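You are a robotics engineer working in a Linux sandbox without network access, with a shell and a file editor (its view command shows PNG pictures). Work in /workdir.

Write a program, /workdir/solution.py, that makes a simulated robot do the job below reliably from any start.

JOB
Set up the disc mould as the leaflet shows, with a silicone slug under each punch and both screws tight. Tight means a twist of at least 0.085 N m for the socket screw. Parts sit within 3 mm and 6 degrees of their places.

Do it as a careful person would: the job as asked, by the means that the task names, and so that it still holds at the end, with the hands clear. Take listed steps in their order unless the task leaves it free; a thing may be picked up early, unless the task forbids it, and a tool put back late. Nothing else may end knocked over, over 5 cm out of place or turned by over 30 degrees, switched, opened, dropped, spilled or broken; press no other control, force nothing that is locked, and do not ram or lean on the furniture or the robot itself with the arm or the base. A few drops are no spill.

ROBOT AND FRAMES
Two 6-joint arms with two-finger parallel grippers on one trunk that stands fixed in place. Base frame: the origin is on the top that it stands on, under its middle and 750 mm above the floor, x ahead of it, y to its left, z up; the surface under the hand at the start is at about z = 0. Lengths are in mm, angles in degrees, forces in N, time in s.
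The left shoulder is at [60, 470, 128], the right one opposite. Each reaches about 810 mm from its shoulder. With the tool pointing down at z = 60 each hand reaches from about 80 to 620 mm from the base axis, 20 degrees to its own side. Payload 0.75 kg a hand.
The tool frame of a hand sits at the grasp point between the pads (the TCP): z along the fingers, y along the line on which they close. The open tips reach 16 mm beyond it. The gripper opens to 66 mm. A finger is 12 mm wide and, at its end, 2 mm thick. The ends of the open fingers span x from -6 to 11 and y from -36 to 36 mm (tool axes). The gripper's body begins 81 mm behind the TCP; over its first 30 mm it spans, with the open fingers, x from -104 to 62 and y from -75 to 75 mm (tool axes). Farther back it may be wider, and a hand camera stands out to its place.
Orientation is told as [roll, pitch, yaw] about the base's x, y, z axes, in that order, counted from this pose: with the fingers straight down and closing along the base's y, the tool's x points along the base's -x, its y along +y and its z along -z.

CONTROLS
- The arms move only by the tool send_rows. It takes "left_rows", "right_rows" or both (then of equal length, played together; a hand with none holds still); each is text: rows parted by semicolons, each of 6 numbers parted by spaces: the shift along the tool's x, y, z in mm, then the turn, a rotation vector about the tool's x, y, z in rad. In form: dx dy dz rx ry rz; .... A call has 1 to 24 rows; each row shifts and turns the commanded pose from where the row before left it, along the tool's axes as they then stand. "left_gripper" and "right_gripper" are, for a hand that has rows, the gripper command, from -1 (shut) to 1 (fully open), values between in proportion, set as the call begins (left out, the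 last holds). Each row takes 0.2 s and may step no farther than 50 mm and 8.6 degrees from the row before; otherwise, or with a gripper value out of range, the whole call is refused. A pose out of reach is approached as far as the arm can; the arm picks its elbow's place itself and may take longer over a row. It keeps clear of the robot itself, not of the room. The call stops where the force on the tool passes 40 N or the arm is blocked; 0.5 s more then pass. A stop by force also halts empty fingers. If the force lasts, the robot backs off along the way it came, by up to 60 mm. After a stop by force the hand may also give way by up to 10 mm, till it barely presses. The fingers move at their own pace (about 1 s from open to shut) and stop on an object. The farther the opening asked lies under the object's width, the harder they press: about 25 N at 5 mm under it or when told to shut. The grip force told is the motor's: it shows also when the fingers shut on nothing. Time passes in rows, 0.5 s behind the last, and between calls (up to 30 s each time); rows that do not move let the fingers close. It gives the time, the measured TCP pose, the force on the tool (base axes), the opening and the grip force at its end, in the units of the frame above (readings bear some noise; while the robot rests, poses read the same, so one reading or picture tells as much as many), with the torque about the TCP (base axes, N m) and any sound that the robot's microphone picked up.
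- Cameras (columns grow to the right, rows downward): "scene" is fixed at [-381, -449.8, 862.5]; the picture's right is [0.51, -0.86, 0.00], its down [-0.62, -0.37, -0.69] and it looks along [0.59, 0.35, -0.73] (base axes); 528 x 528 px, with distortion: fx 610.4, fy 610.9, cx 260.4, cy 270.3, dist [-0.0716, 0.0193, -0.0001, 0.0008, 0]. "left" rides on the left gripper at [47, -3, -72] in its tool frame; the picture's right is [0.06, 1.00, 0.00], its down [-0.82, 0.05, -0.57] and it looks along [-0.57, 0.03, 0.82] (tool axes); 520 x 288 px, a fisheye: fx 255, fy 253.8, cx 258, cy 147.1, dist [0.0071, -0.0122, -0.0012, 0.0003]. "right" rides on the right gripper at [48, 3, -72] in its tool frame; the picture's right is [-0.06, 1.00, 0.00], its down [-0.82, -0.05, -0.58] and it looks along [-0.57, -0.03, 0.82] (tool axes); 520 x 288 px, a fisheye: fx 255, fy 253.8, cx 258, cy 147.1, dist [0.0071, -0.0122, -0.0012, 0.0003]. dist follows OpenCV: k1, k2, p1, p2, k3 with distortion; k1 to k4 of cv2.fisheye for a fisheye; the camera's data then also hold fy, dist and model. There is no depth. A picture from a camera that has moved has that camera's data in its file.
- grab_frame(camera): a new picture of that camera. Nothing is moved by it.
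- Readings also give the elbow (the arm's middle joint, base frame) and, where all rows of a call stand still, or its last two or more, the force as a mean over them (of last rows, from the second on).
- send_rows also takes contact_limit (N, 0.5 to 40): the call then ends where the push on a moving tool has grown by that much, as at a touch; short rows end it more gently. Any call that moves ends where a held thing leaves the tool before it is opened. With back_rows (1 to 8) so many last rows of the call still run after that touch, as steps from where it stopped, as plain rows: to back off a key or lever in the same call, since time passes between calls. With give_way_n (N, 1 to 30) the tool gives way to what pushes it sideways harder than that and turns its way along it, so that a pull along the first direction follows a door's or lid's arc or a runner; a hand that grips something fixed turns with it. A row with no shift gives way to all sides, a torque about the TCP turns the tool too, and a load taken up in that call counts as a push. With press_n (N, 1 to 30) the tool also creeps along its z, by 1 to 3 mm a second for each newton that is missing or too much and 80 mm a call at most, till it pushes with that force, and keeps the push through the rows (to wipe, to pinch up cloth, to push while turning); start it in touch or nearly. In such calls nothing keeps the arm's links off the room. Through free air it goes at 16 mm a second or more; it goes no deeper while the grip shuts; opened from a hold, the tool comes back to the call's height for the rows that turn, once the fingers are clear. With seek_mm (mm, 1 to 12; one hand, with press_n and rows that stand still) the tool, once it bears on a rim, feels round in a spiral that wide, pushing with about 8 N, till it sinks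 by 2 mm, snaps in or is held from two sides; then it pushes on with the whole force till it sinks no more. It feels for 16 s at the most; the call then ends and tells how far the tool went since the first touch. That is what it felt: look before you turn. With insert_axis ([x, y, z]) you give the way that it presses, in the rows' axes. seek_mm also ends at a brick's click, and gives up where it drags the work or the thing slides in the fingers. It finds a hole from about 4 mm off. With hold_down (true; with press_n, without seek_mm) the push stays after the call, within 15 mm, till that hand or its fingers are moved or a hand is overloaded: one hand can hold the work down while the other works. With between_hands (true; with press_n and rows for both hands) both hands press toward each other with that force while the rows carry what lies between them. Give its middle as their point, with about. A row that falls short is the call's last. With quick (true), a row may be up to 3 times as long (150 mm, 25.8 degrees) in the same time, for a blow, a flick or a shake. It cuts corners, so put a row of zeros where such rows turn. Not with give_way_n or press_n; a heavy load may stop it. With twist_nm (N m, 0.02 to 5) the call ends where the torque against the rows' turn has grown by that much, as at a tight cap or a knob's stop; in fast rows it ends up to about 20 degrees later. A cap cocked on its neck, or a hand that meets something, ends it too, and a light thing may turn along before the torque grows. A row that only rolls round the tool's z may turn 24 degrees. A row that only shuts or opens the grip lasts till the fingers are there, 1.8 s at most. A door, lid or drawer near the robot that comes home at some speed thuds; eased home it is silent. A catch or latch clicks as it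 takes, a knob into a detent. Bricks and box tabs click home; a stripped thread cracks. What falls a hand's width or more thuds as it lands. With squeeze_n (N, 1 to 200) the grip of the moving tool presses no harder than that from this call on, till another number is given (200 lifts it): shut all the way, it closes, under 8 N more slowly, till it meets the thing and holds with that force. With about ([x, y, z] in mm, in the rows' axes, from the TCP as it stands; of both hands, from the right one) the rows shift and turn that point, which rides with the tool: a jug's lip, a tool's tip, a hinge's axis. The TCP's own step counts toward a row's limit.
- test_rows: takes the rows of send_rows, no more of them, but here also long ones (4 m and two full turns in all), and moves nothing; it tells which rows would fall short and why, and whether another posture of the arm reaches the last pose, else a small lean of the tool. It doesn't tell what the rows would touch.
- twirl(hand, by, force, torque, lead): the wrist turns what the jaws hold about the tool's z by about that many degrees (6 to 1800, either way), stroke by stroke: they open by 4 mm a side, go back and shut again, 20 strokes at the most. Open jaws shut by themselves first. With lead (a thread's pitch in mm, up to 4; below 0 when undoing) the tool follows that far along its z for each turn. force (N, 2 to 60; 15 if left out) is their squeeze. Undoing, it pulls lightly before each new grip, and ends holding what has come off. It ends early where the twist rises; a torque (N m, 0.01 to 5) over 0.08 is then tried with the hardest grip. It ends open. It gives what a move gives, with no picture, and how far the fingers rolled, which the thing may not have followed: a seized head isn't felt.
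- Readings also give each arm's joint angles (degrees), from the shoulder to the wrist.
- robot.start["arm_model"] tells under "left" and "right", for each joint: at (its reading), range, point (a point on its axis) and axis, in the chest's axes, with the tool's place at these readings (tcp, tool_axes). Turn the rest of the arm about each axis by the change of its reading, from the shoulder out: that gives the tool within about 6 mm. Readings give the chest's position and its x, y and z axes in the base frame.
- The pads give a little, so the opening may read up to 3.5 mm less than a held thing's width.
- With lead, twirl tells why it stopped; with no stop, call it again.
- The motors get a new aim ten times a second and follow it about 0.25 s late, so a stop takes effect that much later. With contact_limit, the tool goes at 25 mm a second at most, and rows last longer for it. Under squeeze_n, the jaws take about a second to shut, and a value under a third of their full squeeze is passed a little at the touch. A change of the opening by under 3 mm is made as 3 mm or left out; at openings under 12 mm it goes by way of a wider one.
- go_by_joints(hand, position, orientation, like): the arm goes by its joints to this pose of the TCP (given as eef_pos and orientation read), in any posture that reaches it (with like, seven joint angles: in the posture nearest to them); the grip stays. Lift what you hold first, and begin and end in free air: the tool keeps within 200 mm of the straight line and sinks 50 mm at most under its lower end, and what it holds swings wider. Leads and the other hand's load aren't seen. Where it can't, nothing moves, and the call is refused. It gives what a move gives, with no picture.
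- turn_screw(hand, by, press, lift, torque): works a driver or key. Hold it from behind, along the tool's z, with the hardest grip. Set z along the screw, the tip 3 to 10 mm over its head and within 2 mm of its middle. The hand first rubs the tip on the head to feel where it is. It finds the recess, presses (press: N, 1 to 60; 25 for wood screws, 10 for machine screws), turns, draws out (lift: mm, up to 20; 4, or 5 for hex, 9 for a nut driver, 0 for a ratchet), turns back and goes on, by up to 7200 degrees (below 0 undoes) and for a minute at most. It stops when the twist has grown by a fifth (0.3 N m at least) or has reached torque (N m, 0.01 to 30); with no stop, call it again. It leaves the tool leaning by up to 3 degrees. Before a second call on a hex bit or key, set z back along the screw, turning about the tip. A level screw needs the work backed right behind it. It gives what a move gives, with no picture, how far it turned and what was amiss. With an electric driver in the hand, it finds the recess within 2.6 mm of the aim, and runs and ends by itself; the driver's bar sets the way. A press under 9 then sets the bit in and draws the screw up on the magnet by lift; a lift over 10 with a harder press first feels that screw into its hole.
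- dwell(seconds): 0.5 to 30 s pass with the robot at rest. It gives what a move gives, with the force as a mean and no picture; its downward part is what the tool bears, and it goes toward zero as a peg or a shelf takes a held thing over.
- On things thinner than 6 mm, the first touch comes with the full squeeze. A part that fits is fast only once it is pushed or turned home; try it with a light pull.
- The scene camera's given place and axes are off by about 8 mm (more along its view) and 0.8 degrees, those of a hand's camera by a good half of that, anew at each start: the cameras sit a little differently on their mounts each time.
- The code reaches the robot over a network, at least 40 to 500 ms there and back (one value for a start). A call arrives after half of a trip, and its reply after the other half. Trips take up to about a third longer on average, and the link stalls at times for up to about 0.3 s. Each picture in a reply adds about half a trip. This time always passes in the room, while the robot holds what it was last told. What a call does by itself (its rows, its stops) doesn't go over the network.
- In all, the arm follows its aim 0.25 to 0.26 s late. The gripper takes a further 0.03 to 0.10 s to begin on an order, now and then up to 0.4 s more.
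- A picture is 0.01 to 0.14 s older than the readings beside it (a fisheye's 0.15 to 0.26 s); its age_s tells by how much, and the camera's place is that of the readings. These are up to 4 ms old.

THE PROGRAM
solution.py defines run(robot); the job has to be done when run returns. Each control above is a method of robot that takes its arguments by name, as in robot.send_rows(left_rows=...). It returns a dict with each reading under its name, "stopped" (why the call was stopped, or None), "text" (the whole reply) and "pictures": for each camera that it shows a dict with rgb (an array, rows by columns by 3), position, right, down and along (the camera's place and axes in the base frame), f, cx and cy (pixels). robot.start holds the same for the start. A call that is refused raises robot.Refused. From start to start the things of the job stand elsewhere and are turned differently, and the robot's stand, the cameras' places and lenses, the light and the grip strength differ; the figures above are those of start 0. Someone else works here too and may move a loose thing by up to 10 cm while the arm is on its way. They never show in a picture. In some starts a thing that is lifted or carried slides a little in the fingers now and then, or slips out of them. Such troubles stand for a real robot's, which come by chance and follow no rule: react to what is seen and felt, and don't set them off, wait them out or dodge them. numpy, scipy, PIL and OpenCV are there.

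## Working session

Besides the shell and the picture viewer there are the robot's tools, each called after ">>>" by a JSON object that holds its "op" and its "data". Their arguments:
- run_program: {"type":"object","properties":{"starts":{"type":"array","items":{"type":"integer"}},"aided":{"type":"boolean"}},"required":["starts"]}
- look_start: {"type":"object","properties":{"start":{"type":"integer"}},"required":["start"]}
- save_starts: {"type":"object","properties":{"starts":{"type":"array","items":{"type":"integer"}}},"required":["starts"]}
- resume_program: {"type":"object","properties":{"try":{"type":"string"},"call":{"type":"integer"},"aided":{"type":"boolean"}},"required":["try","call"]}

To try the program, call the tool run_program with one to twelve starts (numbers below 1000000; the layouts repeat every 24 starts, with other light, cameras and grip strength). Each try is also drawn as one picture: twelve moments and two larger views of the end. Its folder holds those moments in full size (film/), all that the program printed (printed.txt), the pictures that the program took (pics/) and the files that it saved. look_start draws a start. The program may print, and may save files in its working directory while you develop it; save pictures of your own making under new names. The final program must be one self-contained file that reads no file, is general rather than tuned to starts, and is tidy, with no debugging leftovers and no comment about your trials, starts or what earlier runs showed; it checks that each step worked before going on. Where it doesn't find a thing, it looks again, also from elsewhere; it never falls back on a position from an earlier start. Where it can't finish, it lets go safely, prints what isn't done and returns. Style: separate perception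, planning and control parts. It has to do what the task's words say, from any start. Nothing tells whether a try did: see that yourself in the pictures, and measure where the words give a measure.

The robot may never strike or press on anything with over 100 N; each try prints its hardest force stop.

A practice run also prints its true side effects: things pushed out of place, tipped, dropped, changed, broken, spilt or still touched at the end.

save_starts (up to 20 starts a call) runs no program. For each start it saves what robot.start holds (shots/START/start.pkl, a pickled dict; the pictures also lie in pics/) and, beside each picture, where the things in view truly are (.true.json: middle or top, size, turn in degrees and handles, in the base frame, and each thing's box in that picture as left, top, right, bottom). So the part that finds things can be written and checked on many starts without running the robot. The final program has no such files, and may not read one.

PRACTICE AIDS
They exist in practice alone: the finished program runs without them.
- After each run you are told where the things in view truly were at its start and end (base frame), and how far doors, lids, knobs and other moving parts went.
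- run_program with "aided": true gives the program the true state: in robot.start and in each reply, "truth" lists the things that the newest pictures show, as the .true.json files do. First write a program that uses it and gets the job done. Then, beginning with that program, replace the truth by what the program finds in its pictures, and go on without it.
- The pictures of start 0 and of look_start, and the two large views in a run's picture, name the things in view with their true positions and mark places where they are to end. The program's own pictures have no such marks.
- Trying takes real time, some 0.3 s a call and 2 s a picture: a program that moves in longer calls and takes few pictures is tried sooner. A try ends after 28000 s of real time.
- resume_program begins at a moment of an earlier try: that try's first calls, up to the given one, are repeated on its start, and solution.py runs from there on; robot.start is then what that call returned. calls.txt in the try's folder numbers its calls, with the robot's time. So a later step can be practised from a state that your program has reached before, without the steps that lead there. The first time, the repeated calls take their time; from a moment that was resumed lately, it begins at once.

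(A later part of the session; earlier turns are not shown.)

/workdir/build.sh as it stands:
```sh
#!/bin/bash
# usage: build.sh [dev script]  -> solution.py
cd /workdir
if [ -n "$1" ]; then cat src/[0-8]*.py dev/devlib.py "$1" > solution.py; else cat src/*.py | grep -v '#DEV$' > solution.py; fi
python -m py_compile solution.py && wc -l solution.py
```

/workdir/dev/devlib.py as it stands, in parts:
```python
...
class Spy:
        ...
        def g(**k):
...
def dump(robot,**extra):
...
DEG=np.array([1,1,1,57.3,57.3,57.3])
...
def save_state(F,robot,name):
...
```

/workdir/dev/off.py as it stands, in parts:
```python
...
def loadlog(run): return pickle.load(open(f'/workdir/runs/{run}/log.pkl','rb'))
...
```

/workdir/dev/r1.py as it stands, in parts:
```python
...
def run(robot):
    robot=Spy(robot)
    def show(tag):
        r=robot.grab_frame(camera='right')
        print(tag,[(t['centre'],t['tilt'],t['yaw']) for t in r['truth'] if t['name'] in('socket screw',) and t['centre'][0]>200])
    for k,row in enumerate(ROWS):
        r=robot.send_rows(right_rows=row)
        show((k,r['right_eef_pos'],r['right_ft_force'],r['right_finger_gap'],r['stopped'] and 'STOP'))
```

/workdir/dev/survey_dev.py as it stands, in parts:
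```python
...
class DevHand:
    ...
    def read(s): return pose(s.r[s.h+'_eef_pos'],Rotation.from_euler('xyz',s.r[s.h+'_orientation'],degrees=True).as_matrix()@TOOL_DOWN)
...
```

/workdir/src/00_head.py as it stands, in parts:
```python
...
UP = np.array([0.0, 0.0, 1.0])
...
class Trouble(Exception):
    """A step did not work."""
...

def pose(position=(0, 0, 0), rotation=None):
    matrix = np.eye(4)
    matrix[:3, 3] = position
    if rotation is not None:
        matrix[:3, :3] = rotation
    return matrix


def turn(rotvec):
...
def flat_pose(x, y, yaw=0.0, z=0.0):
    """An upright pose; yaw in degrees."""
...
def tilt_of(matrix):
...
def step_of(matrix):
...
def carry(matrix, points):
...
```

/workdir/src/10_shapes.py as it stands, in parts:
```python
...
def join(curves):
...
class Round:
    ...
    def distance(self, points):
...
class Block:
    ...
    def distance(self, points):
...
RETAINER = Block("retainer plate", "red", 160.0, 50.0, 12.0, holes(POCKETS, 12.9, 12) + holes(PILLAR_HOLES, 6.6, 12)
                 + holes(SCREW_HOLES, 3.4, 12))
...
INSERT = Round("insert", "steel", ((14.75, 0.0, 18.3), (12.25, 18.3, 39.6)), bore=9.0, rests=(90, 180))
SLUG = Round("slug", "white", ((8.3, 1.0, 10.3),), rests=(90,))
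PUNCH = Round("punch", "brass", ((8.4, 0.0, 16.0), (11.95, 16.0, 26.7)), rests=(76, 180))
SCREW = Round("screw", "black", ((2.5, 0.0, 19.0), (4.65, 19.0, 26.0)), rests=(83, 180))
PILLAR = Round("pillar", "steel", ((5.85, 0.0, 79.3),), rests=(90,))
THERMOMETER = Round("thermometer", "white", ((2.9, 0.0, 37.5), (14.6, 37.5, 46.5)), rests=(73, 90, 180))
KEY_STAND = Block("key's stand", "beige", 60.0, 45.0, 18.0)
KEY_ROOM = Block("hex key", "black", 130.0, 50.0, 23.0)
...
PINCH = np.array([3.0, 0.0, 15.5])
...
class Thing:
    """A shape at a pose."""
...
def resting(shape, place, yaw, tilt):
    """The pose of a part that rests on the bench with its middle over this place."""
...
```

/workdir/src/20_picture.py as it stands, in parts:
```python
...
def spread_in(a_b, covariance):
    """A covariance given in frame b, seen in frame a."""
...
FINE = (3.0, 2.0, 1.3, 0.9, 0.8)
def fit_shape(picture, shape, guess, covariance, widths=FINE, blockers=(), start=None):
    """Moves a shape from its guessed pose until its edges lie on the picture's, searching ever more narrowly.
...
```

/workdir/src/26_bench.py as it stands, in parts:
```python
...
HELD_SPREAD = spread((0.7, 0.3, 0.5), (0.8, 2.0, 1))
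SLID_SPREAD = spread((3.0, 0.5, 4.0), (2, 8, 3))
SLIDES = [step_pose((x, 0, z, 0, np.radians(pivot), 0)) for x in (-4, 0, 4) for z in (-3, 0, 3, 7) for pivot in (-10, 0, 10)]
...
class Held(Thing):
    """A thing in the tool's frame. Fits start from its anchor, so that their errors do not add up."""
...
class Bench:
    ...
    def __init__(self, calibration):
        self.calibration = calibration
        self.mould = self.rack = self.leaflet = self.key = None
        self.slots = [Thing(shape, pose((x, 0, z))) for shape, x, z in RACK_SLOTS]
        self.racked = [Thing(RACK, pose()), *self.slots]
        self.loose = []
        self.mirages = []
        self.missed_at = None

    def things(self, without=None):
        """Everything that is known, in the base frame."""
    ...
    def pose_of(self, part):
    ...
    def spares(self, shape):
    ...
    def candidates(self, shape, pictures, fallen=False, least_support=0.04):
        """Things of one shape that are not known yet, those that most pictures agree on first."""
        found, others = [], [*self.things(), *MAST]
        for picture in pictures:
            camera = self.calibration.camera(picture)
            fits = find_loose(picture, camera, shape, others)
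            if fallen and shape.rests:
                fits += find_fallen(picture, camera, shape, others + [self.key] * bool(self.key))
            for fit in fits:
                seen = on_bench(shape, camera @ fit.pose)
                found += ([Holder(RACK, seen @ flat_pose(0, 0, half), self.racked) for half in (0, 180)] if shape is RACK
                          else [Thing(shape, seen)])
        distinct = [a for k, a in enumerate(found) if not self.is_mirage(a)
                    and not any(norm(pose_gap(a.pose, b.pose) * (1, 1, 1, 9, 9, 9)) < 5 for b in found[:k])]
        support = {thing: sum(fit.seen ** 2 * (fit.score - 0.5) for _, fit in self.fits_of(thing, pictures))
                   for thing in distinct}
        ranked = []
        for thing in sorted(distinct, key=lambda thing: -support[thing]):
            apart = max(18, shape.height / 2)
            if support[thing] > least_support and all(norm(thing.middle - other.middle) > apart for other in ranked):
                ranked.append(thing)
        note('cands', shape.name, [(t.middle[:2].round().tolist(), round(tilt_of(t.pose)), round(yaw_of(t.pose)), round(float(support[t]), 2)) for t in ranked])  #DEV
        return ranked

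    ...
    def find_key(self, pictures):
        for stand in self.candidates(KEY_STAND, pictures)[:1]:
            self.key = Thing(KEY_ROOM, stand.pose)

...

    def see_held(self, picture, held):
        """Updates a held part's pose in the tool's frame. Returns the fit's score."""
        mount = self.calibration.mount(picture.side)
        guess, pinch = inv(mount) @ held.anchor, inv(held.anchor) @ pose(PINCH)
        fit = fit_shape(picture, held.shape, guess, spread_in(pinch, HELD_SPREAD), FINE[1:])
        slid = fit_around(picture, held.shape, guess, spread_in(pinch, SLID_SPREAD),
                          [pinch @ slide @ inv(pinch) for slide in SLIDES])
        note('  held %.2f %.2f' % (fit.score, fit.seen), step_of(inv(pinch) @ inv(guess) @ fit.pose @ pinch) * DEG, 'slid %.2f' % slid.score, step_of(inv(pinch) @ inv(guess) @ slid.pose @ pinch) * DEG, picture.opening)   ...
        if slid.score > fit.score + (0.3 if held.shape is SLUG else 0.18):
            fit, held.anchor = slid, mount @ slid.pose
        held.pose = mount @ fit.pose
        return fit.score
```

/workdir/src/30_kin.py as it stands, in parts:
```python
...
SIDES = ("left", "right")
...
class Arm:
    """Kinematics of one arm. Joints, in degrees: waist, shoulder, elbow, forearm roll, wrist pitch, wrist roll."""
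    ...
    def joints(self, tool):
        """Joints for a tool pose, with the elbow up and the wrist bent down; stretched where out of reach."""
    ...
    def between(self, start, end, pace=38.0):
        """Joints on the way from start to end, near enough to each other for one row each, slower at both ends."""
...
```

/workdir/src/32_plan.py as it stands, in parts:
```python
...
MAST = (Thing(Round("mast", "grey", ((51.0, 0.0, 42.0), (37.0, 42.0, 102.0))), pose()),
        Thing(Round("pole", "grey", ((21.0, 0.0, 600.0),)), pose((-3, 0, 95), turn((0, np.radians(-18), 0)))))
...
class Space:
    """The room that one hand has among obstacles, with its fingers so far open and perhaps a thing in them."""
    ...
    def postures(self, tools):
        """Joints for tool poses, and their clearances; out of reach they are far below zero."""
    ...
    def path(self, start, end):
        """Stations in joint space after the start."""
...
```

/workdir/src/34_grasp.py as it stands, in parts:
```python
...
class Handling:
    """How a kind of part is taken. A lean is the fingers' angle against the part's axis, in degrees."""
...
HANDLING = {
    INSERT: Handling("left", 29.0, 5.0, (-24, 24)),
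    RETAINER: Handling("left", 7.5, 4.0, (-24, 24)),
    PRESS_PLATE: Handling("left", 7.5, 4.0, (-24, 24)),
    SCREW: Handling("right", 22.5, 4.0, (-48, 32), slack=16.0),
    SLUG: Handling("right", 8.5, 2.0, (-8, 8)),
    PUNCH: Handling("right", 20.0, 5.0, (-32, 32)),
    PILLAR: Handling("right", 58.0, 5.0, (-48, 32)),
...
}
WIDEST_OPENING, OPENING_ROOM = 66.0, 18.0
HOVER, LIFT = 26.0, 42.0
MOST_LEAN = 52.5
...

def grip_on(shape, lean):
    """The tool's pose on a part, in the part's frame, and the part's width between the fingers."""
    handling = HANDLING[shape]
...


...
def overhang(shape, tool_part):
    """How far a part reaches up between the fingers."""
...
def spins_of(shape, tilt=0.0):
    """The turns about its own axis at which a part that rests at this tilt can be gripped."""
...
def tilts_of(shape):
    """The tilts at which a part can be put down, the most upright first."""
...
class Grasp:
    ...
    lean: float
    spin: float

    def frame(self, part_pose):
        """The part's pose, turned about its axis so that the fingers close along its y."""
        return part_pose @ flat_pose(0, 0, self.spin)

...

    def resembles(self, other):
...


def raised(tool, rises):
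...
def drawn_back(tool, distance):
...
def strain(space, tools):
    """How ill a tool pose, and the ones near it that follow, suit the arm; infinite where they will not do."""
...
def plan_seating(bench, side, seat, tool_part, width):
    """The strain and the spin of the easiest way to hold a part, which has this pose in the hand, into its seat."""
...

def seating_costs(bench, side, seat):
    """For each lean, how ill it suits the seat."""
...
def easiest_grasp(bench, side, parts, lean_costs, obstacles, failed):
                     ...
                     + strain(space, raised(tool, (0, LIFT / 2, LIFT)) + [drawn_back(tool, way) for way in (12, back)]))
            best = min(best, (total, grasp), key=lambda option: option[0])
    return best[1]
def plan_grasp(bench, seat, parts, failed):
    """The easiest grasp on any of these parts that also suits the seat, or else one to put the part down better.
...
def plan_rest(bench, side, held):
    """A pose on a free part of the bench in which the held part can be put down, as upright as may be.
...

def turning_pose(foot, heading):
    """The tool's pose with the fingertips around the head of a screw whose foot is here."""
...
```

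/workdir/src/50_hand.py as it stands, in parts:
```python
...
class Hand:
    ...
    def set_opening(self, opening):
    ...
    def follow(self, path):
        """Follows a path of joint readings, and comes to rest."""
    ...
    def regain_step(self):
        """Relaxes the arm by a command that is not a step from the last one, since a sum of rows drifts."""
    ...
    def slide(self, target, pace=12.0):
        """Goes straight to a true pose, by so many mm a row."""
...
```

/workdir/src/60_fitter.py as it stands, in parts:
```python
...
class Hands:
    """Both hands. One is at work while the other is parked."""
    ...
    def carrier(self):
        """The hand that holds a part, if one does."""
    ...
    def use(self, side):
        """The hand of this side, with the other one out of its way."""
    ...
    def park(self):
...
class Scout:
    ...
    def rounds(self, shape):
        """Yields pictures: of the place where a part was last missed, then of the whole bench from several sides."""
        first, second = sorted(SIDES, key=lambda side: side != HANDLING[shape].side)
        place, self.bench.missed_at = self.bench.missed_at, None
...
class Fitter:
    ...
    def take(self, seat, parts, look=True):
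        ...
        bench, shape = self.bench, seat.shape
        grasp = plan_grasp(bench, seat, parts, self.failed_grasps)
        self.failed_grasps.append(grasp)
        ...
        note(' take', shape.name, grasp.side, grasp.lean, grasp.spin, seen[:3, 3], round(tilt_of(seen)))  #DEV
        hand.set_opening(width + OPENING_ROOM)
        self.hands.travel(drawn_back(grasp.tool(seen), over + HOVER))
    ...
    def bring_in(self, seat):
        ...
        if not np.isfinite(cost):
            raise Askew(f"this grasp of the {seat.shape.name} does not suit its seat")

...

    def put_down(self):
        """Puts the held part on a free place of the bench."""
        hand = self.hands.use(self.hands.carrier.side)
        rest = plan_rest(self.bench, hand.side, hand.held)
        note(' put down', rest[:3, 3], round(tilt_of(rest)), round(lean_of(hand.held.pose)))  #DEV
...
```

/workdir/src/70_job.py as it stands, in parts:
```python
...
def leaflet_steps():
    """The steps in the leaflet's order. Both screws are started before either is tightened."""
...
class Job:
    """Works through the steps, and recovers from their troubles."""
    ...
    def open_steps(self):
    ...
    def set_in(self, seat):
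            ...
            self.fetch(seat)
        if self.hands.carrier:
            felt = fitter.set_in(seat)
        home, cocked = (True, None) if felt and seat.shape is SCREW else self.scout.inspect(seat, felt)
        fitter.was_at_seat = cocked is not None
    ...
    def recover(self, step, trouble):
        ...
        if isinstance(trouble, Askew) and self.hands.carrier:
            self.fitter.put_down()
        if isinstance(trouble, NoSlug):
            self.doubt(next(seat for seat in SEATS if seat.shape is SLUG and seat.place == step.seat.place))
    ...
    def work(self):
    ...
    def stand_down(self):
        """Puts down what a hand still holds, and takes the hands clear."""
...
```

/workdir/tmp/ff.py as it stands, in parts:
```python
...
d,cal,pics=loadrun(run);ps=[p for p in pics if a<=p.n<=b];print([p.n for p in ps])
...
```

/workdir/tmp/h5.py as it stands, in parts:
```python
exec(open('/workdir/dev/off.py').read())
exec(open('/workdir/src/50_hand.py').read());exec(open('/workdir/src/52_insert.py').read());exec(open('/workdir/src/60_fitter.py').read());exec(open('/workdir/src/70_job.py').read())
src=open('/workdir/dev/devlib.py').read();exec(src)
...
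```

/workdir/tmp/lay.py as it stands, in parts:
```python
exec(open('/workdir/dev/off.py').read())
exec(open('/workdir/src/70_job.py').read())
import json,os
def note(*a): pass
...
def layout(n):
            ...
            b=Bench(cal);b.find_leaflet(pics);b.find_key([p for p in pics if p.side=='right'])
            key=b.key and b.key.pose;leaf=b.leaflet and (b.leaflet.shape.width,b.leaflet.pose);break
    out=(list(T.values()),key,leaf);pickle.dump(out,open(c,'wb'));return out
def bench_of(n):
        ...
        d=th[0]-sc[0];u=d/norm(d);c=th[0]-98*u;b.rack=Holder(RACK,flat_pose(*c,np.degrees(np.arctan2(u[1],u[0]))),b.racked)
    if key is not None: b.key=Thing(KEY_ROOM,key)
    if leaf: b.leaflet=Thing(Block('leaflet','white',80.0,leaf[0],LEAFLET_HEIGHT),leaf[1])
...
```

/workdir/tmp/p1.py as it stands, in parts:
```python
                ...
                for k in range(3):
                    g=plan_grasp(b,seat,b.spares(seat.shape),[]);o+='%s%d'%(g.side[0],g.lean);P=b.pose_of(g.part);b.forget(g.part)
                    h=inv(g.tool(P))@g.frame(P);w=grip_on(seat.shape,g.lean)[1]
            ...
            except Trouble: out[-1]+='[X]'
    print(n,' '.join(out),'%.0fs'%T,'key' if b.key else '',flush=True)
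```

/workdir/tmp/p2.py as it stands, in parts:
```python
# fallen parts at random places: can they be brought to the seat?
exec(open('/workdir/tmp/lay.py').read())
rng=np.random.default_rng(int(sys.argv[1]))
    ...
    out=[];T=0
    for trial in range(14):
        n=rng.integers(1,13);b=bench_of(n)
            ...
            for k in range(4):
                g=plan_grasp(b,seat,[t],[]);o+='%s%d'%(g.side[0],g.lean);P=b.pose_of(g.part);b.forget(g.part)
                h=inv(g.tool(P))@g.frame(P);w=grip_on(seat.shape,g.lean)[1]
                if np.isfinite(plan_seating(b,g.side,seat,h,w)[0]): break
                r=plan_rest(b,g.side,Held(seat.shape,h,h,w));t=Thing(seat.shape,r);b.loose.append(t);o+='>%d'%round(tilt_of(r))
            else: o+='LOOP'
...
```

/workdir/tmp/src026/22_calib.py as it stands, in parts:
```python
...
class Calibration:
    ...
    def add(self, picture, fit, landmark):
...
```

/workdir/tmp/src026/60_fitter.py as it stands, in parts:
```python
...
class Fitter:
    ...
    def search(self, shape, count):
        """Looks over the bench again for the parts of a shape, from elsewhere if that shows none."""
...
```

View /workdir/tmp/v.png

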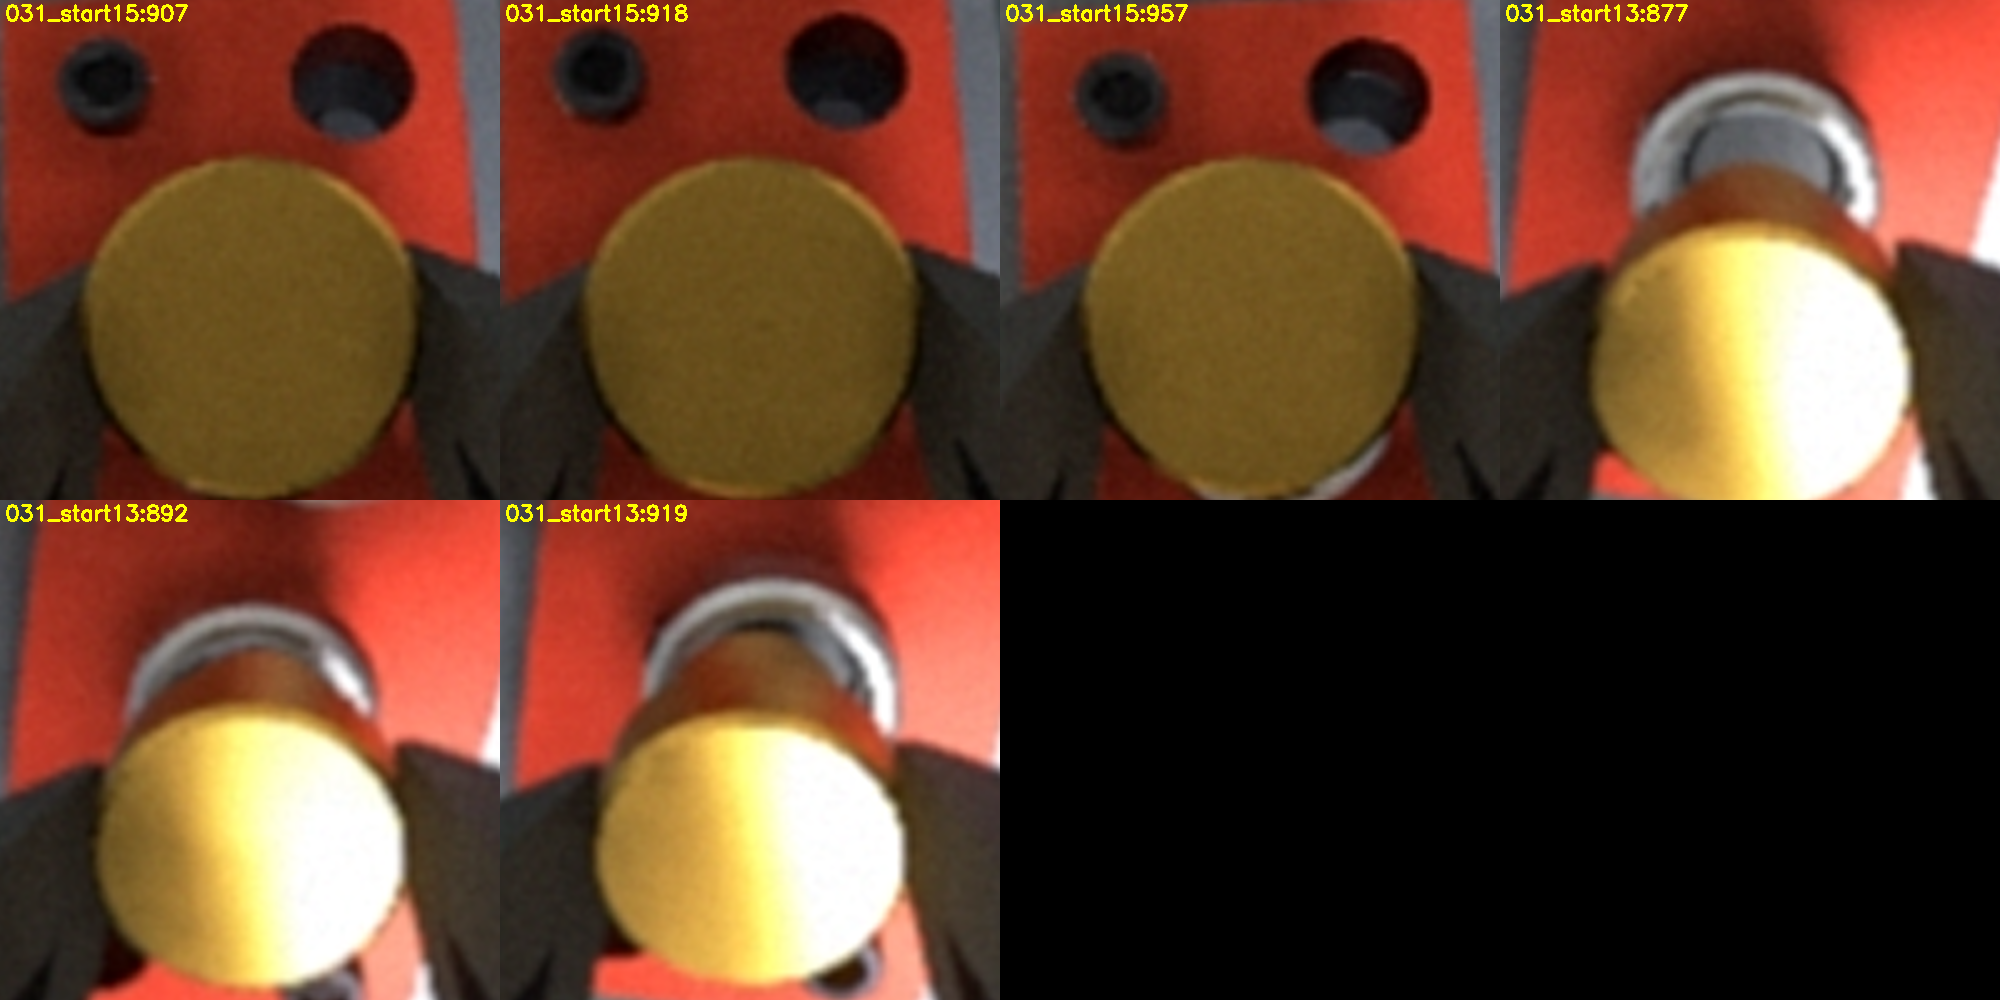

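```bash
cd /workdir && cp -r src tmp/src031 && python - <<'E'
import re
p='src/34_grasp.py';s=open(p).read()
a=s.index("def seating_costs");b=s.index("def turning_pose")
new='''def free_spots(bench, arm, shape):
    """Places on the bench that have room for a part and suit the arm, the best first."""
    spots = np.array([(x, y, 8.0) for x in range(40, 341, 20) for y in range(-360, 361, 20)])
    room = np.min([thing.shape.distance(carry(inv(thing.pose), spots))
                   for thing in (*bench.things(), *bench.keys, *MAST)], axis=0)
    costs = (3 * np.maximum(np.abs(norm((arm.shoulder - spots)[:, :2], axis=1) - 345) - 35, 0)
             + 0.1 * norm(spots - bench.mould.place, axis=1)
             - 3 * np.minimum(room, shape.height / 2 + 50 + 50 * isinstance(shape, Block)))
    return spots[np.argsort(costs)[:60:4]]


def rests_at(bench, side, held, spot, tilt):
    """The strains and the poses with which a held part can be put down at a spot, the easiest first."""
    obstacles, opening = bench.things() + bench.keys, min(held.width + HANDLING[held.shape].slack, WIDEST_OPENING)
    empty, loaded = Space(side, obstacles, opening), Space(side, obstacles, opening, held)
    options = []
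    for yaw, spin in itertools.product(range(0, 360, 15), (0, 180) if 45 < tilt < 135 else [0]):
        rest = resting(held.shape, spot, yaw, tilt) @ flat_pose(0, 0, spin)
        cost = strain(empty, [rest @ inv(held.pose)])
        if np.isfinite(cost):
            options.append((cost + strain(loaded, raised(rest @ inv(held.pose), (8, HOVER + 8))), rest))
    return sorted((option for option in options if np.isfinite(option[0])), key=first_of)


class Route:
    """Plans how a part gets to its seat: by one grasp if that will do, else by being put down better in between.

    The goal of a grasp is the seat (None), or the tilt at which the part is to be put down.
    """

    def __init__(self, bench, seat, failed=()):
        self.bench, self.seat, self.shape, self.failed = bench, seat, seat.shape, failed
        self.handling = HANDLING[seat.shape]
        self.goals = (None, *tilts_of(seat.shape))
        self.known_costs = {}

    def seating_costs(self, side):
        least, greatest = self.handling.leans
        for lean in range(least, greatest + 1, 8):
            part_tool, width = grip_on(self.shape, lean)
            yield (abs(lean - self.handling.best_lean) / 6
                   + plan_seating(self.bench, side, self.seat, inv(part_tool), width)[0]), lean

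    def resting_costs(self, side, tilt):
        spots = free_spots(self.bench, Arm(side), self.shape)[:2]
        for lean in range(-176, 177, 8):
            if abs(abs(lean) - tilt) < (MOST_LEAN - 4 if self.shape.rests else 41):
                part_tool, width = grip_on(self.shape, lean)
                held = Held(self.shape, inv(part_tool), inv(part_tool), width)
                costs = [cost for spot in spots for cost, _ in rests_at(self.bench, side, held, spot, tilt)]
                yield abs(abs(lean) - tilt) / 12 + min(costs, default=np.inf) / 2, lean

    def lean_costs(self, side, goal):
        """How ill the leans suit a goal, the best first."""
        if (side, goal) not in self.known_costs:
            self.known_costs[side, goal] = sorted(self.seating_costs(side) if goal is None
                                                  else self.resting_costs(side, goal))
        return self.known_costs[side, goal]

    def easiest_grasp(self, parts, side, goal, obstacles, room):
        best = (np.inf, None)
        for (cost, lean), part in itertools.product(self.lean_costs(side, goal), parts):
            if cost >= best[0]:
                break
            part_pose, (part_tool, width) = self.bench.pose_of(part), grip_on(self.shape, lean)
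            opening, back = min(width + room, WIDEST_OPENING), overhang(self.shape, inv(part_tool)) + HOVER
            space = Space(side, self.bench.things(without=part) + obstacles, opening)
            for spin in spins_of(self.shape, tilt_of(part_pose)):
                grasp = Grasp(part, side, lean, spin, opening)
                tool = grasp.tool(part_pose)
                way = raised(tool, (0, LIFT / 2, LIFT)) + [drawn_back(tool, 12), drawn_back(tool, back)]
                total = cost + 30 * sum(grasp.resembles(other) for other in self.failed) + strain(space, way)
                best = min(best, (total, grasp), key=first_of)
        return best

    def best_grasp(self, parts, goals, obstacles, room):
        """The strain and the grasp for the first of these goals that can be reached."""
        for goal, side in itertools.product(goals, sides_for(self.shape)):
            cost, grasp = self.easiest_grasp(parts, side, goal, obstacles, room)
            if grasp:
                return cost, grasp
        return np.inf, None

    def grasp(self, parts):
        """The best grasp on any of these parts. It has room around the fingers and keeps off the hex key, if it can."""
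        for obstacles, room in itertools.product((self.bench.keys, []), OPENING_ROOMS):
            _, grasp = self.best_grasp(parts, self.goals, obstacles, room)
            if grasp:
                return grasp
        raise Trouble(f"no grasp suits the {self.shape.name}")

    def rest(self, side, held):
        """A pose in which to put down the held part: as upright as may be, and so that the next grasp gets further."""
        for tilt in tilts_of(self.shape):
            further, any_rest = self.goals[:self.goals.index(tilt)], None
            for spot in free_spots(self.bench, Arm(side), self.shape):
                rests = rests_at(self.bench, side, held, spot, tilt)
                options = [(cost / 2 + self.best_grasp([Thing(self.shape, rest)], further, self.bench.keys,
                                                       OPENING_ROOMS[0])[0], rest)
                           for cost, rest in (rests if len(spins_of(self.shape, tilt)) == 2 else rests[:1])]
                cost, rest = min(options, key=first_of, default=(np.inf, None))
                if np.isfinite(cost):
                    return rest
                any_rest = rest if any_rest is None else any_rest
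            if any_rest is not None:
                return any_rest
        raise Trouble(f"there is no place to put the {self.shape.name} down")


'''
s=s[:a]+new+s[b:]
s=s.replace("WIDEST_OPENING, OPENING_ROOM = 66.0, 18.0","WIDEST_OPENING, OPENING_ROOMS = 66.0, (18.0, 9.0)")
s=s.replace("""    spin: float

    def frame""","""    spin: float
    opening: float

    def frame""")
s=s.replace('''def grip_on(shape, lean):''','''def sides_for(shape):
    return sorted(SIDES, key=lambda side: side != HANDLING[shape].side)


def grip_on(shape, lean):''')
s=s.replace("PUNCH: Handling(\"right\", 20.0, 5.0, (-32, 32)),","PUNCH: Handling(\"right\", 20.0, 5.0, (-24, 32), best_lean=8.0),")
open(p,'w').write(s)

p='src/00_head.py';s=open(p).read()
s=s.replace('''def pose(position''','''def first_of(option):
    return option[0]


def pose(position''')
open(p,'w').write(s)

p='src/26_bench.py';s=open(p).read()
s=s.replace("self.mould = self.rack = self.leaflet = self.key = None","self.mould = self.rack = self.leaflet = None\n        self.keys = []")
s=s.replace("others + [self.key] * bool(self.key)","others + self.keys")
s=s.replace("""        for stand in self.candidates(KEY_STAND, pictures)[:1]:
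            self.key = Thing(KEY_ROOM, stand.pose)""","""        self.keys = [Thing(KEY_ROOM, stand.pose) for stand in self.candidates(KEY_STAND, pictures)[:1]]""")
s=s.replace("key=lambda option: option[0]","key=first_of")
open(p,'w').write(s)

p='src/60_fitter.py';s=open(p).read()
s=s.replace("first, second = sorted(SIDES, key=lambda side: side != HANDLING[shape].side)","first, second = sides_for(shape)")
s=s.replace("grasp = plan_grasp(bench, seat, parts, self.failed_grasps)","grasp = Route(bench, seat, self.failed_grasps).grasp(parts)")
s=s.replace("hand.set_opening(width + OPENING_ROOM)","hand.set_opening(grasp.opening)")
s=s.replace('''    def put_down(self):
        """Puts the held part on a free place of the bench."""
        hand = self.hands.use(self.hands.carrier.side)
        rest = plan_rest(self.bench, hand.side, hand.held)''','''    def put_down(self, seat):
        """Puts the held part, which is meant for this seat, on a free place of the bench."""
        hand = self.hands.use(self.hands.carrier.side)
        rest = Route(self.bench, seat).rest(hand.side, hand.held)''')
open(p,'w').write(s)
p='src/70_job.py';s=open(p).read()
s=s.replace("""self.hands.carrier:
            self.fitter.put_down()
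        if isinstance(trouble, NoSlug)""","""self.hands.carrier:
            self.fitter.put_down(step.seat)
        if isinstance(trouble, NoSlug)""")
s=s.replace("""                    self.fitter.put_down()
                self.hands.park()""","""                    self.fitter.put_down(self.open_steps[0].seat)
                self.hands.park()""")
open(p,'w').write(s)

for p in('tmp/p1.py','tmp/p2.py'):
    s=open(p).read()
    s=s.replace("plan_grasp(b,seat,[t],[])","Route(b,seat).grasp([t])").replace("plan_grasp(b,seat,b.spares(seat.shape),[])","Route(b,seat).grasp(b.spares(seat.shape))")
    s=s.replace("plan_rest(b,g.side,","Route(b,seat).rest(g.side,").replace("b.key else","b.keys else")
    open(p,'w').write(s)
p='tmp/lay.py';s=open(p).read()
s=s.replace("key=b.key and b.key.pose","key=b.keys[0].pose if b.keys else None").replace("b.key=Thing(KEY_ROOM,key)","b.keys=[Thing(KEY_ROOM,key)]")
open(p,'w').write(s)
E
grep -n "\.key\b\|OPENING_ROOM\b\|plan_rest\|plan_grasp" src/*.py; ./build.sh dev/e20.py; (timeout 560 python tmp/p2.py 1 1 4 7 > tmp/o1.txt 2>&1 & timeout 560 python tmp/p2.py 2 10 12 15 > tmp/o2.txt 2>&1; wait); cat tmp/o1.txt tmp/o2.txt
```

```text
2530 solution.py
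insert 90 l88>90l-40>0l0 l-40>0l0 l-96>90l-40>0l0 l-88>90l-40>0l0 l-88>90l-40>0l0 l-48>0l0 l-48>0l0 l-88>90l-48>0l0 l-88>90l-40>0l0 l-48>0l0 l104>90l-48>0l0 l-88>90l-40>0l0 l88>90l-40>0l0 l-48>0l0 15s
insert 180 l-128>90l-48>0l0 l-128>90l-40>0l0 l136>90l-40>0l0 l-128>90l-40>0l0 l-128>90l-40>0l0 l136>90l-48>0l0 l-128>90l-40>0l0 l-128>90l-40>0l0 l-128>90l-40>0l0 l136>90l-48>0l0 l-128>90l-40>0l0 l-128>90l-48>0l0 l-128>90l-40>0l0 l-128>90l-40>0l0 17s
screw 83 r-48 r-48 r-40 r-48 r-64>83r-32 r80>83r-32 r-80>83r-48 r-112>83r-48 r-48 r88>83r-32 r-40 l-32 r-40 r88>83r-48 12s
punch 76 r-88>76r48>0r8 r-88>76r48>0r8 r-24 r-24 r-80>76r-40>0r8 r32 r-48>0r8 r-88>76r48>0r8 r-48>0r8 r-24 r-48>0r8 r80>76r-40>0r8 r-80>76r48>0r8 l-48>0r8 20s
```

```bash
cd /workdir && sed -i 's/for trial in range(14)/for trial in range(8)/' tmp/p2.py && (nohup python tmp/p2.py 1 7 12 5 > tmp/o1.txt 2>&1 &) ; cat tmp/ff.py; for r in 031_start13 031_start14 031_start15 031_start16; do python - $r <<'E'
import re,sys
cur=None
for l in open('/workdir/runs/%s/notes.txt'%sys.argv[1]):
    m=re.search(r'take (\D+?) (left|right) (-?\d+)',l)
    if m: cur=m.group(1)+m.group(3)
    m=re.search(r'held ([\d.]+) [\d.]+ \[(.*?)\] slid ([\d.]+) \[(.*?)\]',l)
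    if m and float(m.group(3))-float(m.group(1))>0.1: print(sys.argv[1][-2:],l.split()[0],cur,m.group(1),m.group(3),m.group(4))
E
done
```

```text
# usage: ff.py RUN a b shape : search for fallen parts in pictures a..b, with the others taken from the truth
exec(open('/workdir/dev/off.py').read())
exec(open('/workdir/src/70_job.py').read().split('def run')[0])
def note(*a): print(*a)
DEG=1
NAMES={'cavity insert':INSERT,'retainer plate':RETAINER,'press plate':PRESS_PLATE,'brass punch':PUNCH,'silicone slug':SLUG,'socket screw':SCREW,'guide pillar':PILLAR,'stem thermometer':THERMOMETER,'mould bolster':BOLSTER,'pin holder':RACK}
run,a,b=sys.argv[1],int(sys.argv[2]),int(sys.argv[3])
d,cal,pics=loadrun(run);ps=[p for p in pics if a<=p.n<=b];print([p.n for p in ps])
T={(t['name'],tuple(t['centre'])):t for p in ps for t in p.truth}
print([(t['name'],t['centre'],t['tilt']) for t in T.values() if t['tilt']>30])
for nm in sys.argv[4:]:
    shape=globals()[nm];bn=Bench(cal)
    bn.find_leaflet([p for p in pics if p.n<=80])
    bn.loose=[Thing(NAMES[t['name']],tpose(t)) for t in T.values() if t['name'] in NAMES and t['tilt']<30 and (NAMES[t['name']] is not shape or t['foot_top_z'][0]>2)]
    if not any(t.shape is RACK for t in bn.loose): bn.find_rack([p for p in pics if p.n<=80 and p.side=='right']);bn.racked[1:]=[]
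    bn.find_key([p for p in pics if p.n<=80 and p.side=='right'])
    t0=time.time();bn.candidates(shape,ps,True);print(time.time()-t0)
13 824 slug0 0.69 0.83   1.7    0.01  -3.33   1.37 -18.44   0.01
13 827 slug0 0.69 0.82   3.     0.27  -6.92   0.94 -18.34   0.18
13 919 punch0 0.36 0.74  0.56 -0.11  3.03 -1.19  3.31  0.  
13 987 punch-24 0.66 0.86  1.32  0.13 -2.61  0.39 -1.06  0.31
14 676 slug0 0.74 0.86   2.61  -0.03  -3.19   0.12 -19.57   0.  
14 679 slug0 0.81 0.92   3.83   0.07  -6.11   0.28 -20.19  -0.01
14 681 slug0 0.71 0.81   3.6   -0.06  -5.74  -0.13 -19.71   0.01
14 786 slug0 0.71 0.85   2.17  -0.08  -3.48   0.21 -18.28  -0.1 
14 956 punch-8 0.78 0.89  1.4  -0.05 -2.33 -0.37 -1.39 -0.12
14 970 punch-8 0.76 0.87  1.28  0.   -2.19 -0.6  -1.62 -0.19
15 717 slug0 0.70 0.87   2.86  -0.09  -4.44  -0.33 -21.3   -0.03
15 748 slug-8 0.68 0.86   2.57  -0.01  -3.17   0.   -13.81  -0.  
15 809 slug0 0.68 0.84   2.46  -0.12  -2.72   0.1  -21.4   -0.07
15 837 punch0 0.74 0.85  1.29 -0.03 -2.27 -0.49 -2.59 -0.  
15 840 punch0 0.71 0.85  1.73 -0.03 -2.48  0.08 -2.67 -0.  
15 842 punch0 0.68 0.79  1.74 -0.03 -2.59  0.06 -2.62 -0.  
15 869 punch-8 0.72 0.93  1.86  0.04 -2.89 -0.52 -2.49 -0.2 
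15 905 punch-32 0.67 0.86  1.02 -0.06 -4.14  0.03 -5.38  0.12
15 1027 punch-32 0.72 0.84 -0.79  0.02  1.59  0.02 -1.07 -0.01
16 255 retainer plate0 0.43 0.94 -0.07 -0.    4.93 -0.17  0.04 -0.09
16 753 slug0 0.72 0.88   2.76   0.16  -5.15   0.58 -17.49  -0.09
16 755 slug0 0.64 0.84   2.61   0.07  -4.81   0.25 -17.21  -0.04
16 771 slug0 0.75 0.91   2.45   0.1   -4.59   0.12 -17.42  -0.06
16 838 slug0 0.70 0.87   2.7    0.05  -5.87   0.79 -15.97   0.04
16 954 punch-24 0.64 0.92  0.62  0.09 -2.36  0.25 -0.86  0.13
16 1110 press plate0 0.28 0.93  0.33  0.03  6.87 -0.26 -0.26  0.1 
```

```bash
cd /workdir && cat > tmp/sl2.py <<'E'
import re,sys,glob
for r in sorted(sum((glob.glob('/workdir/runs/%s_start*'%a) for a in sys.argv[1:]),[])):
  cur=None
  for l in open(r+'/notes.txt'):
    m=re.search(r'take (\D+?) (left|right) (-?\d+)',l)
    if m: cur=m.group(1)+m.group(3)
    m=re.search(r'held ([\d.]+) [\d.]+ \[(.*?)\] slid ([\d.]+) \[(.*?)\]',l)
    if m and float(m.group(3))-float(m.group(1))>0.03 and float(m.group(4).split()[2])>1.2: print(r[-11:],l.split()[0],cur,m.group(1),m.group(3),m.group(4))
E
python tmp/sl2.py 031; awk '$1>=80 && $1<=110' runs/031_start16/notes.txt | cut -c1-170 | grep -v " gap "; cat tmp/mv.py | head -30
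```

```text
031_start13 728 slug0 0.78 0.86 -1.66 -0.26  1.92 -0.22  8.65 -0.09
031_start13 795 slug0 0.66 0.70 -0.89 -0.07  1.33  0.55  0.37 -0.07
031_start13 908 punch0 0.67 0.76  0.27 -0.11  3.4  -1.43  2.48  0.  
031_start13 919 punch0 0.36 0.74  0.56 -0.11  3.03 -1.19  3.31  0.  
031_start14 789 slug0 0.73 0.81 -1.24 -0.07  1.36  0.08  9.42 -0.08
031_start14 791 slug0 0.73 0.79 -1.41 -0.09  1.84  0.11  9.9  -0.1 
031_start15 745 slug-8 0.75 0.82 -1.55  0.1   2.43  0.64  8.05  0.22
031_start15 1014 punch-32 0.73 0.82 -0.86  0.05  1.31 -0.07 -1.81 -0.24
031_start15 1027 punch-32 0.72 0.84 -0.79  0.02  1.59  0.02 -1.07 -0.01
031_start16 255 retainer plate0 0.43 0.94 -0.07 -0.    4.93 -0.17  0.04 -0.09
031_start16 804 slug0 0.80 0.85 -1.18  0.01  1.42  0.48  8.02  0.  
031_start16 1110 press plate0 0.28 0.93  0.33  0.03  6.87 -0.26 -0.26  0.1 
  80 cands retainer plate [([114.0, 161.0], 0, 91, 1.68)]
  80 cands press plate [([281.0, 243.0], 0, 60, 2.15)]
  80 cands key's stand [([61.0, -248.0], 0, 116, 0.64)]
  80 cands insert [([9.0, 99.0], 0, 0, 2.29), ([38.0, 186.0], 0, 0, 1.38), ([139.0, 331.0], 0, 0, 1.3)]
  80 cands punch [([126.0, -166.0], 0, 0, 2.28), ([29.0, -101.0], 0, 0, 1.99), ([138.0, -333.0], 0, 0, 1.32)]
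  80 cands slug [([240.0, -175.0], 0, 0, 2.7), ([197.0, -191.0], 0, 0, 2.19), ([189.0, -230.0], 0, 0, 0.98)]
  80 == set in the insert at (24.0, 0.0) 
  80 cal [array([-0.01,  0.1 ,  0.05, -0.9 ,  0.71,  1.19,  0.07, -0.18]), array([-0.71, -0.55,  0.44,  3.  , -0.98, -1.12,  0.08,  0.06])]
  80 [('bols', [209.0, 4.0]), ('rack', [298.0, -174.0]), ('scre', [297.0, -74.0]), ('scre', [298.0, -116.0]), ('pill', [298.0, -164.0]), ('pill', [298.0, -214.0]), ('ther
  80  take insert left 0 270.0 [ 38.28 186.07   0.  ] 0
  84   spare insert 0.03 1.00 [-6.37  2.99 -0.01  0.02  0.05 -0.  ]
  84 TROUBLE Absent the insert is not where it was
  84 == set in the insert at (24.0, 0.0) recover
  86 == set in the insert at (24.0, 0.0) 
  98 cands insert [([-24.0, 118.0], 0, 0, 0.8)]
  98  take insert left 0 300.0 [139.47 331.48   0.  ] 0
 102   spare insert 0.79 1.00 [ 0.03  0.35 -0.2  -0.36 -0.14  0.  ]
 104   spare insert 0.80 1.00 [-0.2   0.09 -0.13 -0.36 -0.22 -0.  ]
 108   shut 23.7 33.0 [ 0.1  -0.7   0.35]
 110   held 0.87 0.76 [-0.12 -0.03  0.13 -0.11 -0.77 -0.  ] slid 0.87 [-0.15 -0.03  0.19 -0.13 -0.75 -0.01] 23.7
exec(open('/workdir/dev/off.py').read())
for run in sorted(glob.glob('/workdir/runs/%s_start*'%sys.argv[1]),key=lambda r:int(r.split('start')[1])):
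    d=loadlog(run.split('/')[-1]);known={}
    for e in d['log']:
        if e['kind']!='pic': continue
        for t in e['truth'] or []:
            if t['foot_top_z'][0]>1.5: continue
            L=known.setdefault(t['name'],[])
            if not any(norm(np.subtract(t['centre'],c))<12 for c in L):
                L.append(t['centre'])
                if e['n']>82: print(run.split('/')[-1],e['n'],e['tag'],t['name'],t['centre'],t['tilt'],'before',L[:-1])
```

```bash
cd /workdir && python - <<'E'
p='src/26_bench.py';s=open(p).read()
a=s.index("    def see_held(self")
s=s[:a]+'''    def see_held(self, picture, held):
        """Updates a held part's pose in the tool's frame. Returns the fit's score.

        A part slides out of the fingers far more readily than into them, so it takes less to believe that.
        """
        mount = self.calibration.mount(picture.side)
        guess, pinch = inv(mount) @ held.anchor, inv(held.anchor) @ pose(PINCH)

        def merit(slid):
            outward = step_of(inv(guess @ pinch) @ slid.pose @ pinch)[2] > 2.2
            return slid.score - (0.35 if not outward else 0.2 if held.shape is SLUG else 0.08)

        fit = fit_shape(picture, held.shape, guess, spread_in(pinch, HELD_SPREAD), FINE[1:])
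        slid = max((fit_shape(picture, held.shape, guess, spread_in(pinch, SLID_SPREAD),
                              start=guess @ pinch @ slide @ inv(pinch)) for slide in SLIDES), key=merit)
        note('  held %.2f %.2f' % (fit.score, fit.seen), step_of(inv(pinch) @ inv(guess) @ fit.pose @ pinch) * DEG, 'slid %.2f' % slid.score, step_of(inv(pinch) @ inv(guess) @ slid.pose @ pinch) * DEG, picture.opening, 'ADOPT' * (merit(slid) > fit.score))  #DEV
        if merit(slid) > fit.score:
            fit, held.anchor = slid, mount @ slid.pose
        held.pose = mount @ fit.pose
        return fit.score
'''
open(p,'w').write(s)
E
cat > tmp/pk.py <<'E'
# pecks, sink heights, and votes per part
import re,sys,glob
for r in sorted(sum((glob.glob('/workdir/runs/%s_start*'%a) for a in sys.argv[1:]),[]),key=lambda r:(r.split('_')[0],int(r.split('start')[1]))):
  out=[]
  for l in open(r+'/notes.txt'):
    m=re.search(r'take (\D+?) (left|right) (-?\d+)',l)
    if m: out.append(m.group(1)[:3]+m.group(2)[0].upper()+m.group(3)+':')
    elif ' peck ' in l: out[-1]+='.'
    elif 'ADOPT' in l: out[-1]+='a'
    elif 'sunk to' in l: out[-1]+='%.0f'%float(l.split()[-1])
    elif 'judge' in l and out: out[-1]+='j'
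    elif 'cocked' in l and out: out[-1]+='c'
    elif 'TROUBLE' in l and out: out[-1]+='!'
  print(r.split('/')[-1],' '.join(out))
E
python tmp/pk.py 031; cat tmp/o1.txt
```

```text
031_start13 insL0:.10j insL0:.10j insL-8:..10j retL0:! retL0:.27j scrR0:.27 scrR0:.26 sluR0:.43j sluR0:! sluR0:.44j sluR0:..45j punR0:....42j punR-16:.42j punR-24:.46jj pilR0:! pilR0:.12j pilR0:.10j preL0:.68j theR16:.11j
031_start14 insL0:.10j insL0:.10j insL0:.10j retL0:.28j scrR0:.25 scrR0:.29 sluR0:..43j sluR0:.45j sluR-24:! sluR0:.45j punR0:.40j punR0:.....41j punR-8:..40j pilR0:.11j pilR0:.10j preL0:.67j theR16:.11j
031_start15 insL0:! insL0:.11j insL0:.11j insL0:.11j retL0:.28j scrR0:.27 scrR0:.26 sluR0:.43j sluR-8:.45j sluR-24:! sluR0:.44j punR0:.40j punR-8:.43j punR-32:.............!jjcc! punR0:.43j pilR0:.9j pilR-8:.11j preL0:.69j theR16:.....11j
031_start16 insL0:! insL0:.10j insL0:.10j insL0:! insL0:.10j retL0:...29j scrR0:.28 scrR0:.28 sluR0:..44j sluR0:.43j sluR0:.44j punR0:..42j punR0:.42j punR-24:.44jj pilR8:.10j pilR0:.10j preL0:! preL0:.68j theR16:.11j
```

```bash
cd /workdir && cat tmp/o1.txt; cat tmp/st.py | head -20; python - <<'E'
exec(open('/workdir/dev/off.py').read())
for run in sorted(glob.glob('/workdir/runs/03[1]_start*')+glob.glob('/workdir/runs/02[36]_start*')):
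    d=loadlog(run.split('/')[-1]);g=None
    for e in d['log']:
        if e['kind']=='pic' or e['kind']=='test_rows': continue
        for h in SIDES:
            if e['k'].get(h+'_gripper',0)==-1: g=(h,np.array(e['r'][h+'_eef_pos']),e['r']['clock'])
        if e['r']['stopped'] and 'left the tool' in e['r']['stopped'] and g:
            p=np.array(e['r'][g[0]+'_eef_pos']);print(run[-11:],e['n'],e['tag'][:30],'moved',(p-g[1]).round(),'dt %.0f'%(e['r']['clock']-g[2]))
E
```

```text
exec(open('/workdir/dev/off.py').read())
for run in sorted(glob.glob('/workdir/runs/%s_start*'%sys.argv[1]),key=lambda r:int(r.split('start')[1])):
    d=loadlog(run.split('/')[-1])
    for e in d['log']:
        if e['kind']!='pic':
            r=e['r'];s=r.get('stopped')
            if s and 'torque grew' not in s: print(run.split('/')[-1],e['n'],e['tag'],{k:v for k,v in e['k'].items() if 'rows' not in k},s[:230])
            t=r['text']
            if 'sound' in t.lower() or 'heard' in t.lower():
                i=max(t.lower().find('sound'),t.lower().find('heard'));print('   ',run.split('/')[-1],e['n'],e['tag'],t[i:i+80].replace('\n',' '))
/023_start4 253 3 retainer plate moved [ 1.  2. 51.] dt 4
/023_start4 360 5 screw moved [-2. -0. 17.] dt 2
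/023_start5 215 3 retainer plate moved [-0.  1. 49.] dt 3
/023_start5 920 14 press plate moved [-1.  1. 32.] dt 2
/026_start3 173 2 insert moved [ 56. -50.  87.] dt 7
/026_start5 858 14 press plate moved [ -44. -153.  115.] dt 7
/026_start6 961 13 pillar moved [-1. -1. 37.] dt 2
/026_start9 985 13 pillar moved [-0.  2. 36.] dt 2
/026_start9 1083 14 press plate moved [ -91. -264.  104.] dt 11
031_start13 227 4 set in the retainer plate at moved [  -9. -150.   72.] dt 6
031_start13 1027 17 set in the pillar at (-80.0 moved [ 0.  1. 43.] dt 2
031_start15 96 1 set in the insert at (24.0,  moved [ 86.  -1. 119.] dt 6
031_start16 183 3 set in the insert at (-48.0, moved [ 0.  0. 32.] dt 2
031_start16 1076 19 set in the press plate at ( moved [ 0.  0. 36.] dt 2
```

```bash
cd /workdir && cat > dev/e21.py <<'E'
# forced drops (dev experiment): exercise the recovery. Screws are not turned here.
SAVED=set();PLAN={};RNG=None;NOTE=[]
def checkpoint(job,step,trouble):
    robot=job.hands.of['left'].robot;k=leaflet_steps().index(step);robot.tag='%d %s'%(k,step)
    if not trouble:
        name='state%d_%d.pkl'%(k,robot.n);save_state(job,robot,name)
        if k not in SAVED and k%4==1: finish(job,robot)
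        SAVED.add(k)
    if trouble and 'suit its seat' not in str(trouble): NOTE.append('%d:%s'%(k,str(trouble).replace('the ','')[:22]))
def finish(job,robot): dump(robot,cal=(job.bench.calibration.errors,job.bench.calibration.mounts),B=job.bench.mould and job.bench.mould.pose)
_travel=Hands.travel
def travel(self,tool,obstacles=()):
    hand=self.at_work
    k=int(hand.robot.tag.split()[0] or 0)
    if hand.held and k in PLAN:
        tilt=PLAN.pop(k);path=self.space(obstacles).path(hand.arm.joints(hand.tool),hand.arm.joints(tool))
        st=[hand.joints]+[hand.calibration.joints(hand.side,hand.arm.tool(j)) for j in path]
        J=[j for a,b in zip(st,st[1:]) for j in hand.arm.between(a,b)];n=max(1,int(len(J)*RNG.uniform(.25,.7)))
        hand.regain_step();hand.follow(J[:n])
        if tilt:
            T=hand.tool;c=carry(T,PINCH);r=(c-hand.arm.shoulder)*(1,1,0);ax=turn(UP*RNG.uniform(-1.3,1.3))@np.cross(r/norm(r),UP)
            G=pose(c)@pose(rotation=turn(ax*np.radians(tilt)))@pose(-c)@T
            if self.space(()).postures([G])[1][0]>5: hand.slide(G,25)
        note('FORCED DROP',hand.held.shape.name,tilt,carry(hand.tool,hand.held.place))
        hand.set_opening(hand.held.width+25);hand.set_opening(0)
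        raise Trouble('DROP')
    _travel(self,tool,obstacles)
Hands.travel=travel
def run(robot):
    global RNG
    import traceback
    robot=Spy(robot);job=Job(robot);S=leaflet_steps();robot.tag='0'
    RNG=np.random.default_rng(int(abs(robot.start['right_eef_pos'][0]*100+robot.start['left_eef_pos'][1]*10)))
    ks=lambda sh:[k for k,s in enumerate(S) if s.action=='set in' and s.seat.shape is sh]
    PLAN[RNG.choice(ks(SCREW))]=0;PLAN[RNG.choice(ks(PUNCH))]=RNG.choice([0,30])
    PLAN[RNG.choice(ks(PILLAR)+ks(PILLAR)+ks(THERMOMETER))]=0;PLAN[RNG.choice(ks(INSERT)+ks(SLUG))]=45
    job.done|={s for s in S if s.action in('start','tighten')};job.ATTEMPTS=8
    try:
        while job.open_steps:
            try: job.work()
            except Trouble as e:
                note('END',e);NOTE.append('END');st=job.open_steps[0]
                job.stand_down();job.done.add(st);job.fitter.was_at_seat=False
                if st.seat is None or st.seat.shape in(INSERT,RETAINER): break
                if st.seat.shape is SLUG: job.done|={s for s in S if s.seat and s.seat.shape is PUNCH and s.seat.place==st.seat.place}
        job.stand_down()
    except Exception: note(traceback.format_exc());NOTE.append('CRASH '+robot.tag)
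    finally: finish(job,robot);print(' '.join(NOTE)[:400])
E
./build.sh dev/e21.py; sleep 200; cat tmp/o1.txt
```

```text
2563 solution.py
slug 90 r-40>0r0 r56>90r-40>0r0 r-104>90r-40>0r0 r88>90r-40>0r0 r88>90r48>0r0 r-88>90r48>0r0 r-112>90r-40>0r0 r48>0r0 14s
pillar 90 r88>90r-40 r-40 r-128>90r-40 r88>90r-40 r-40 Xno grasp r-40 r-88>90r-40 8s
screw 83 r-112>83r-32 Xno grasp r104>83r-32 r-48 Xno grasp r-96>83r-32 r-80>83r-32 l-32 10s
```

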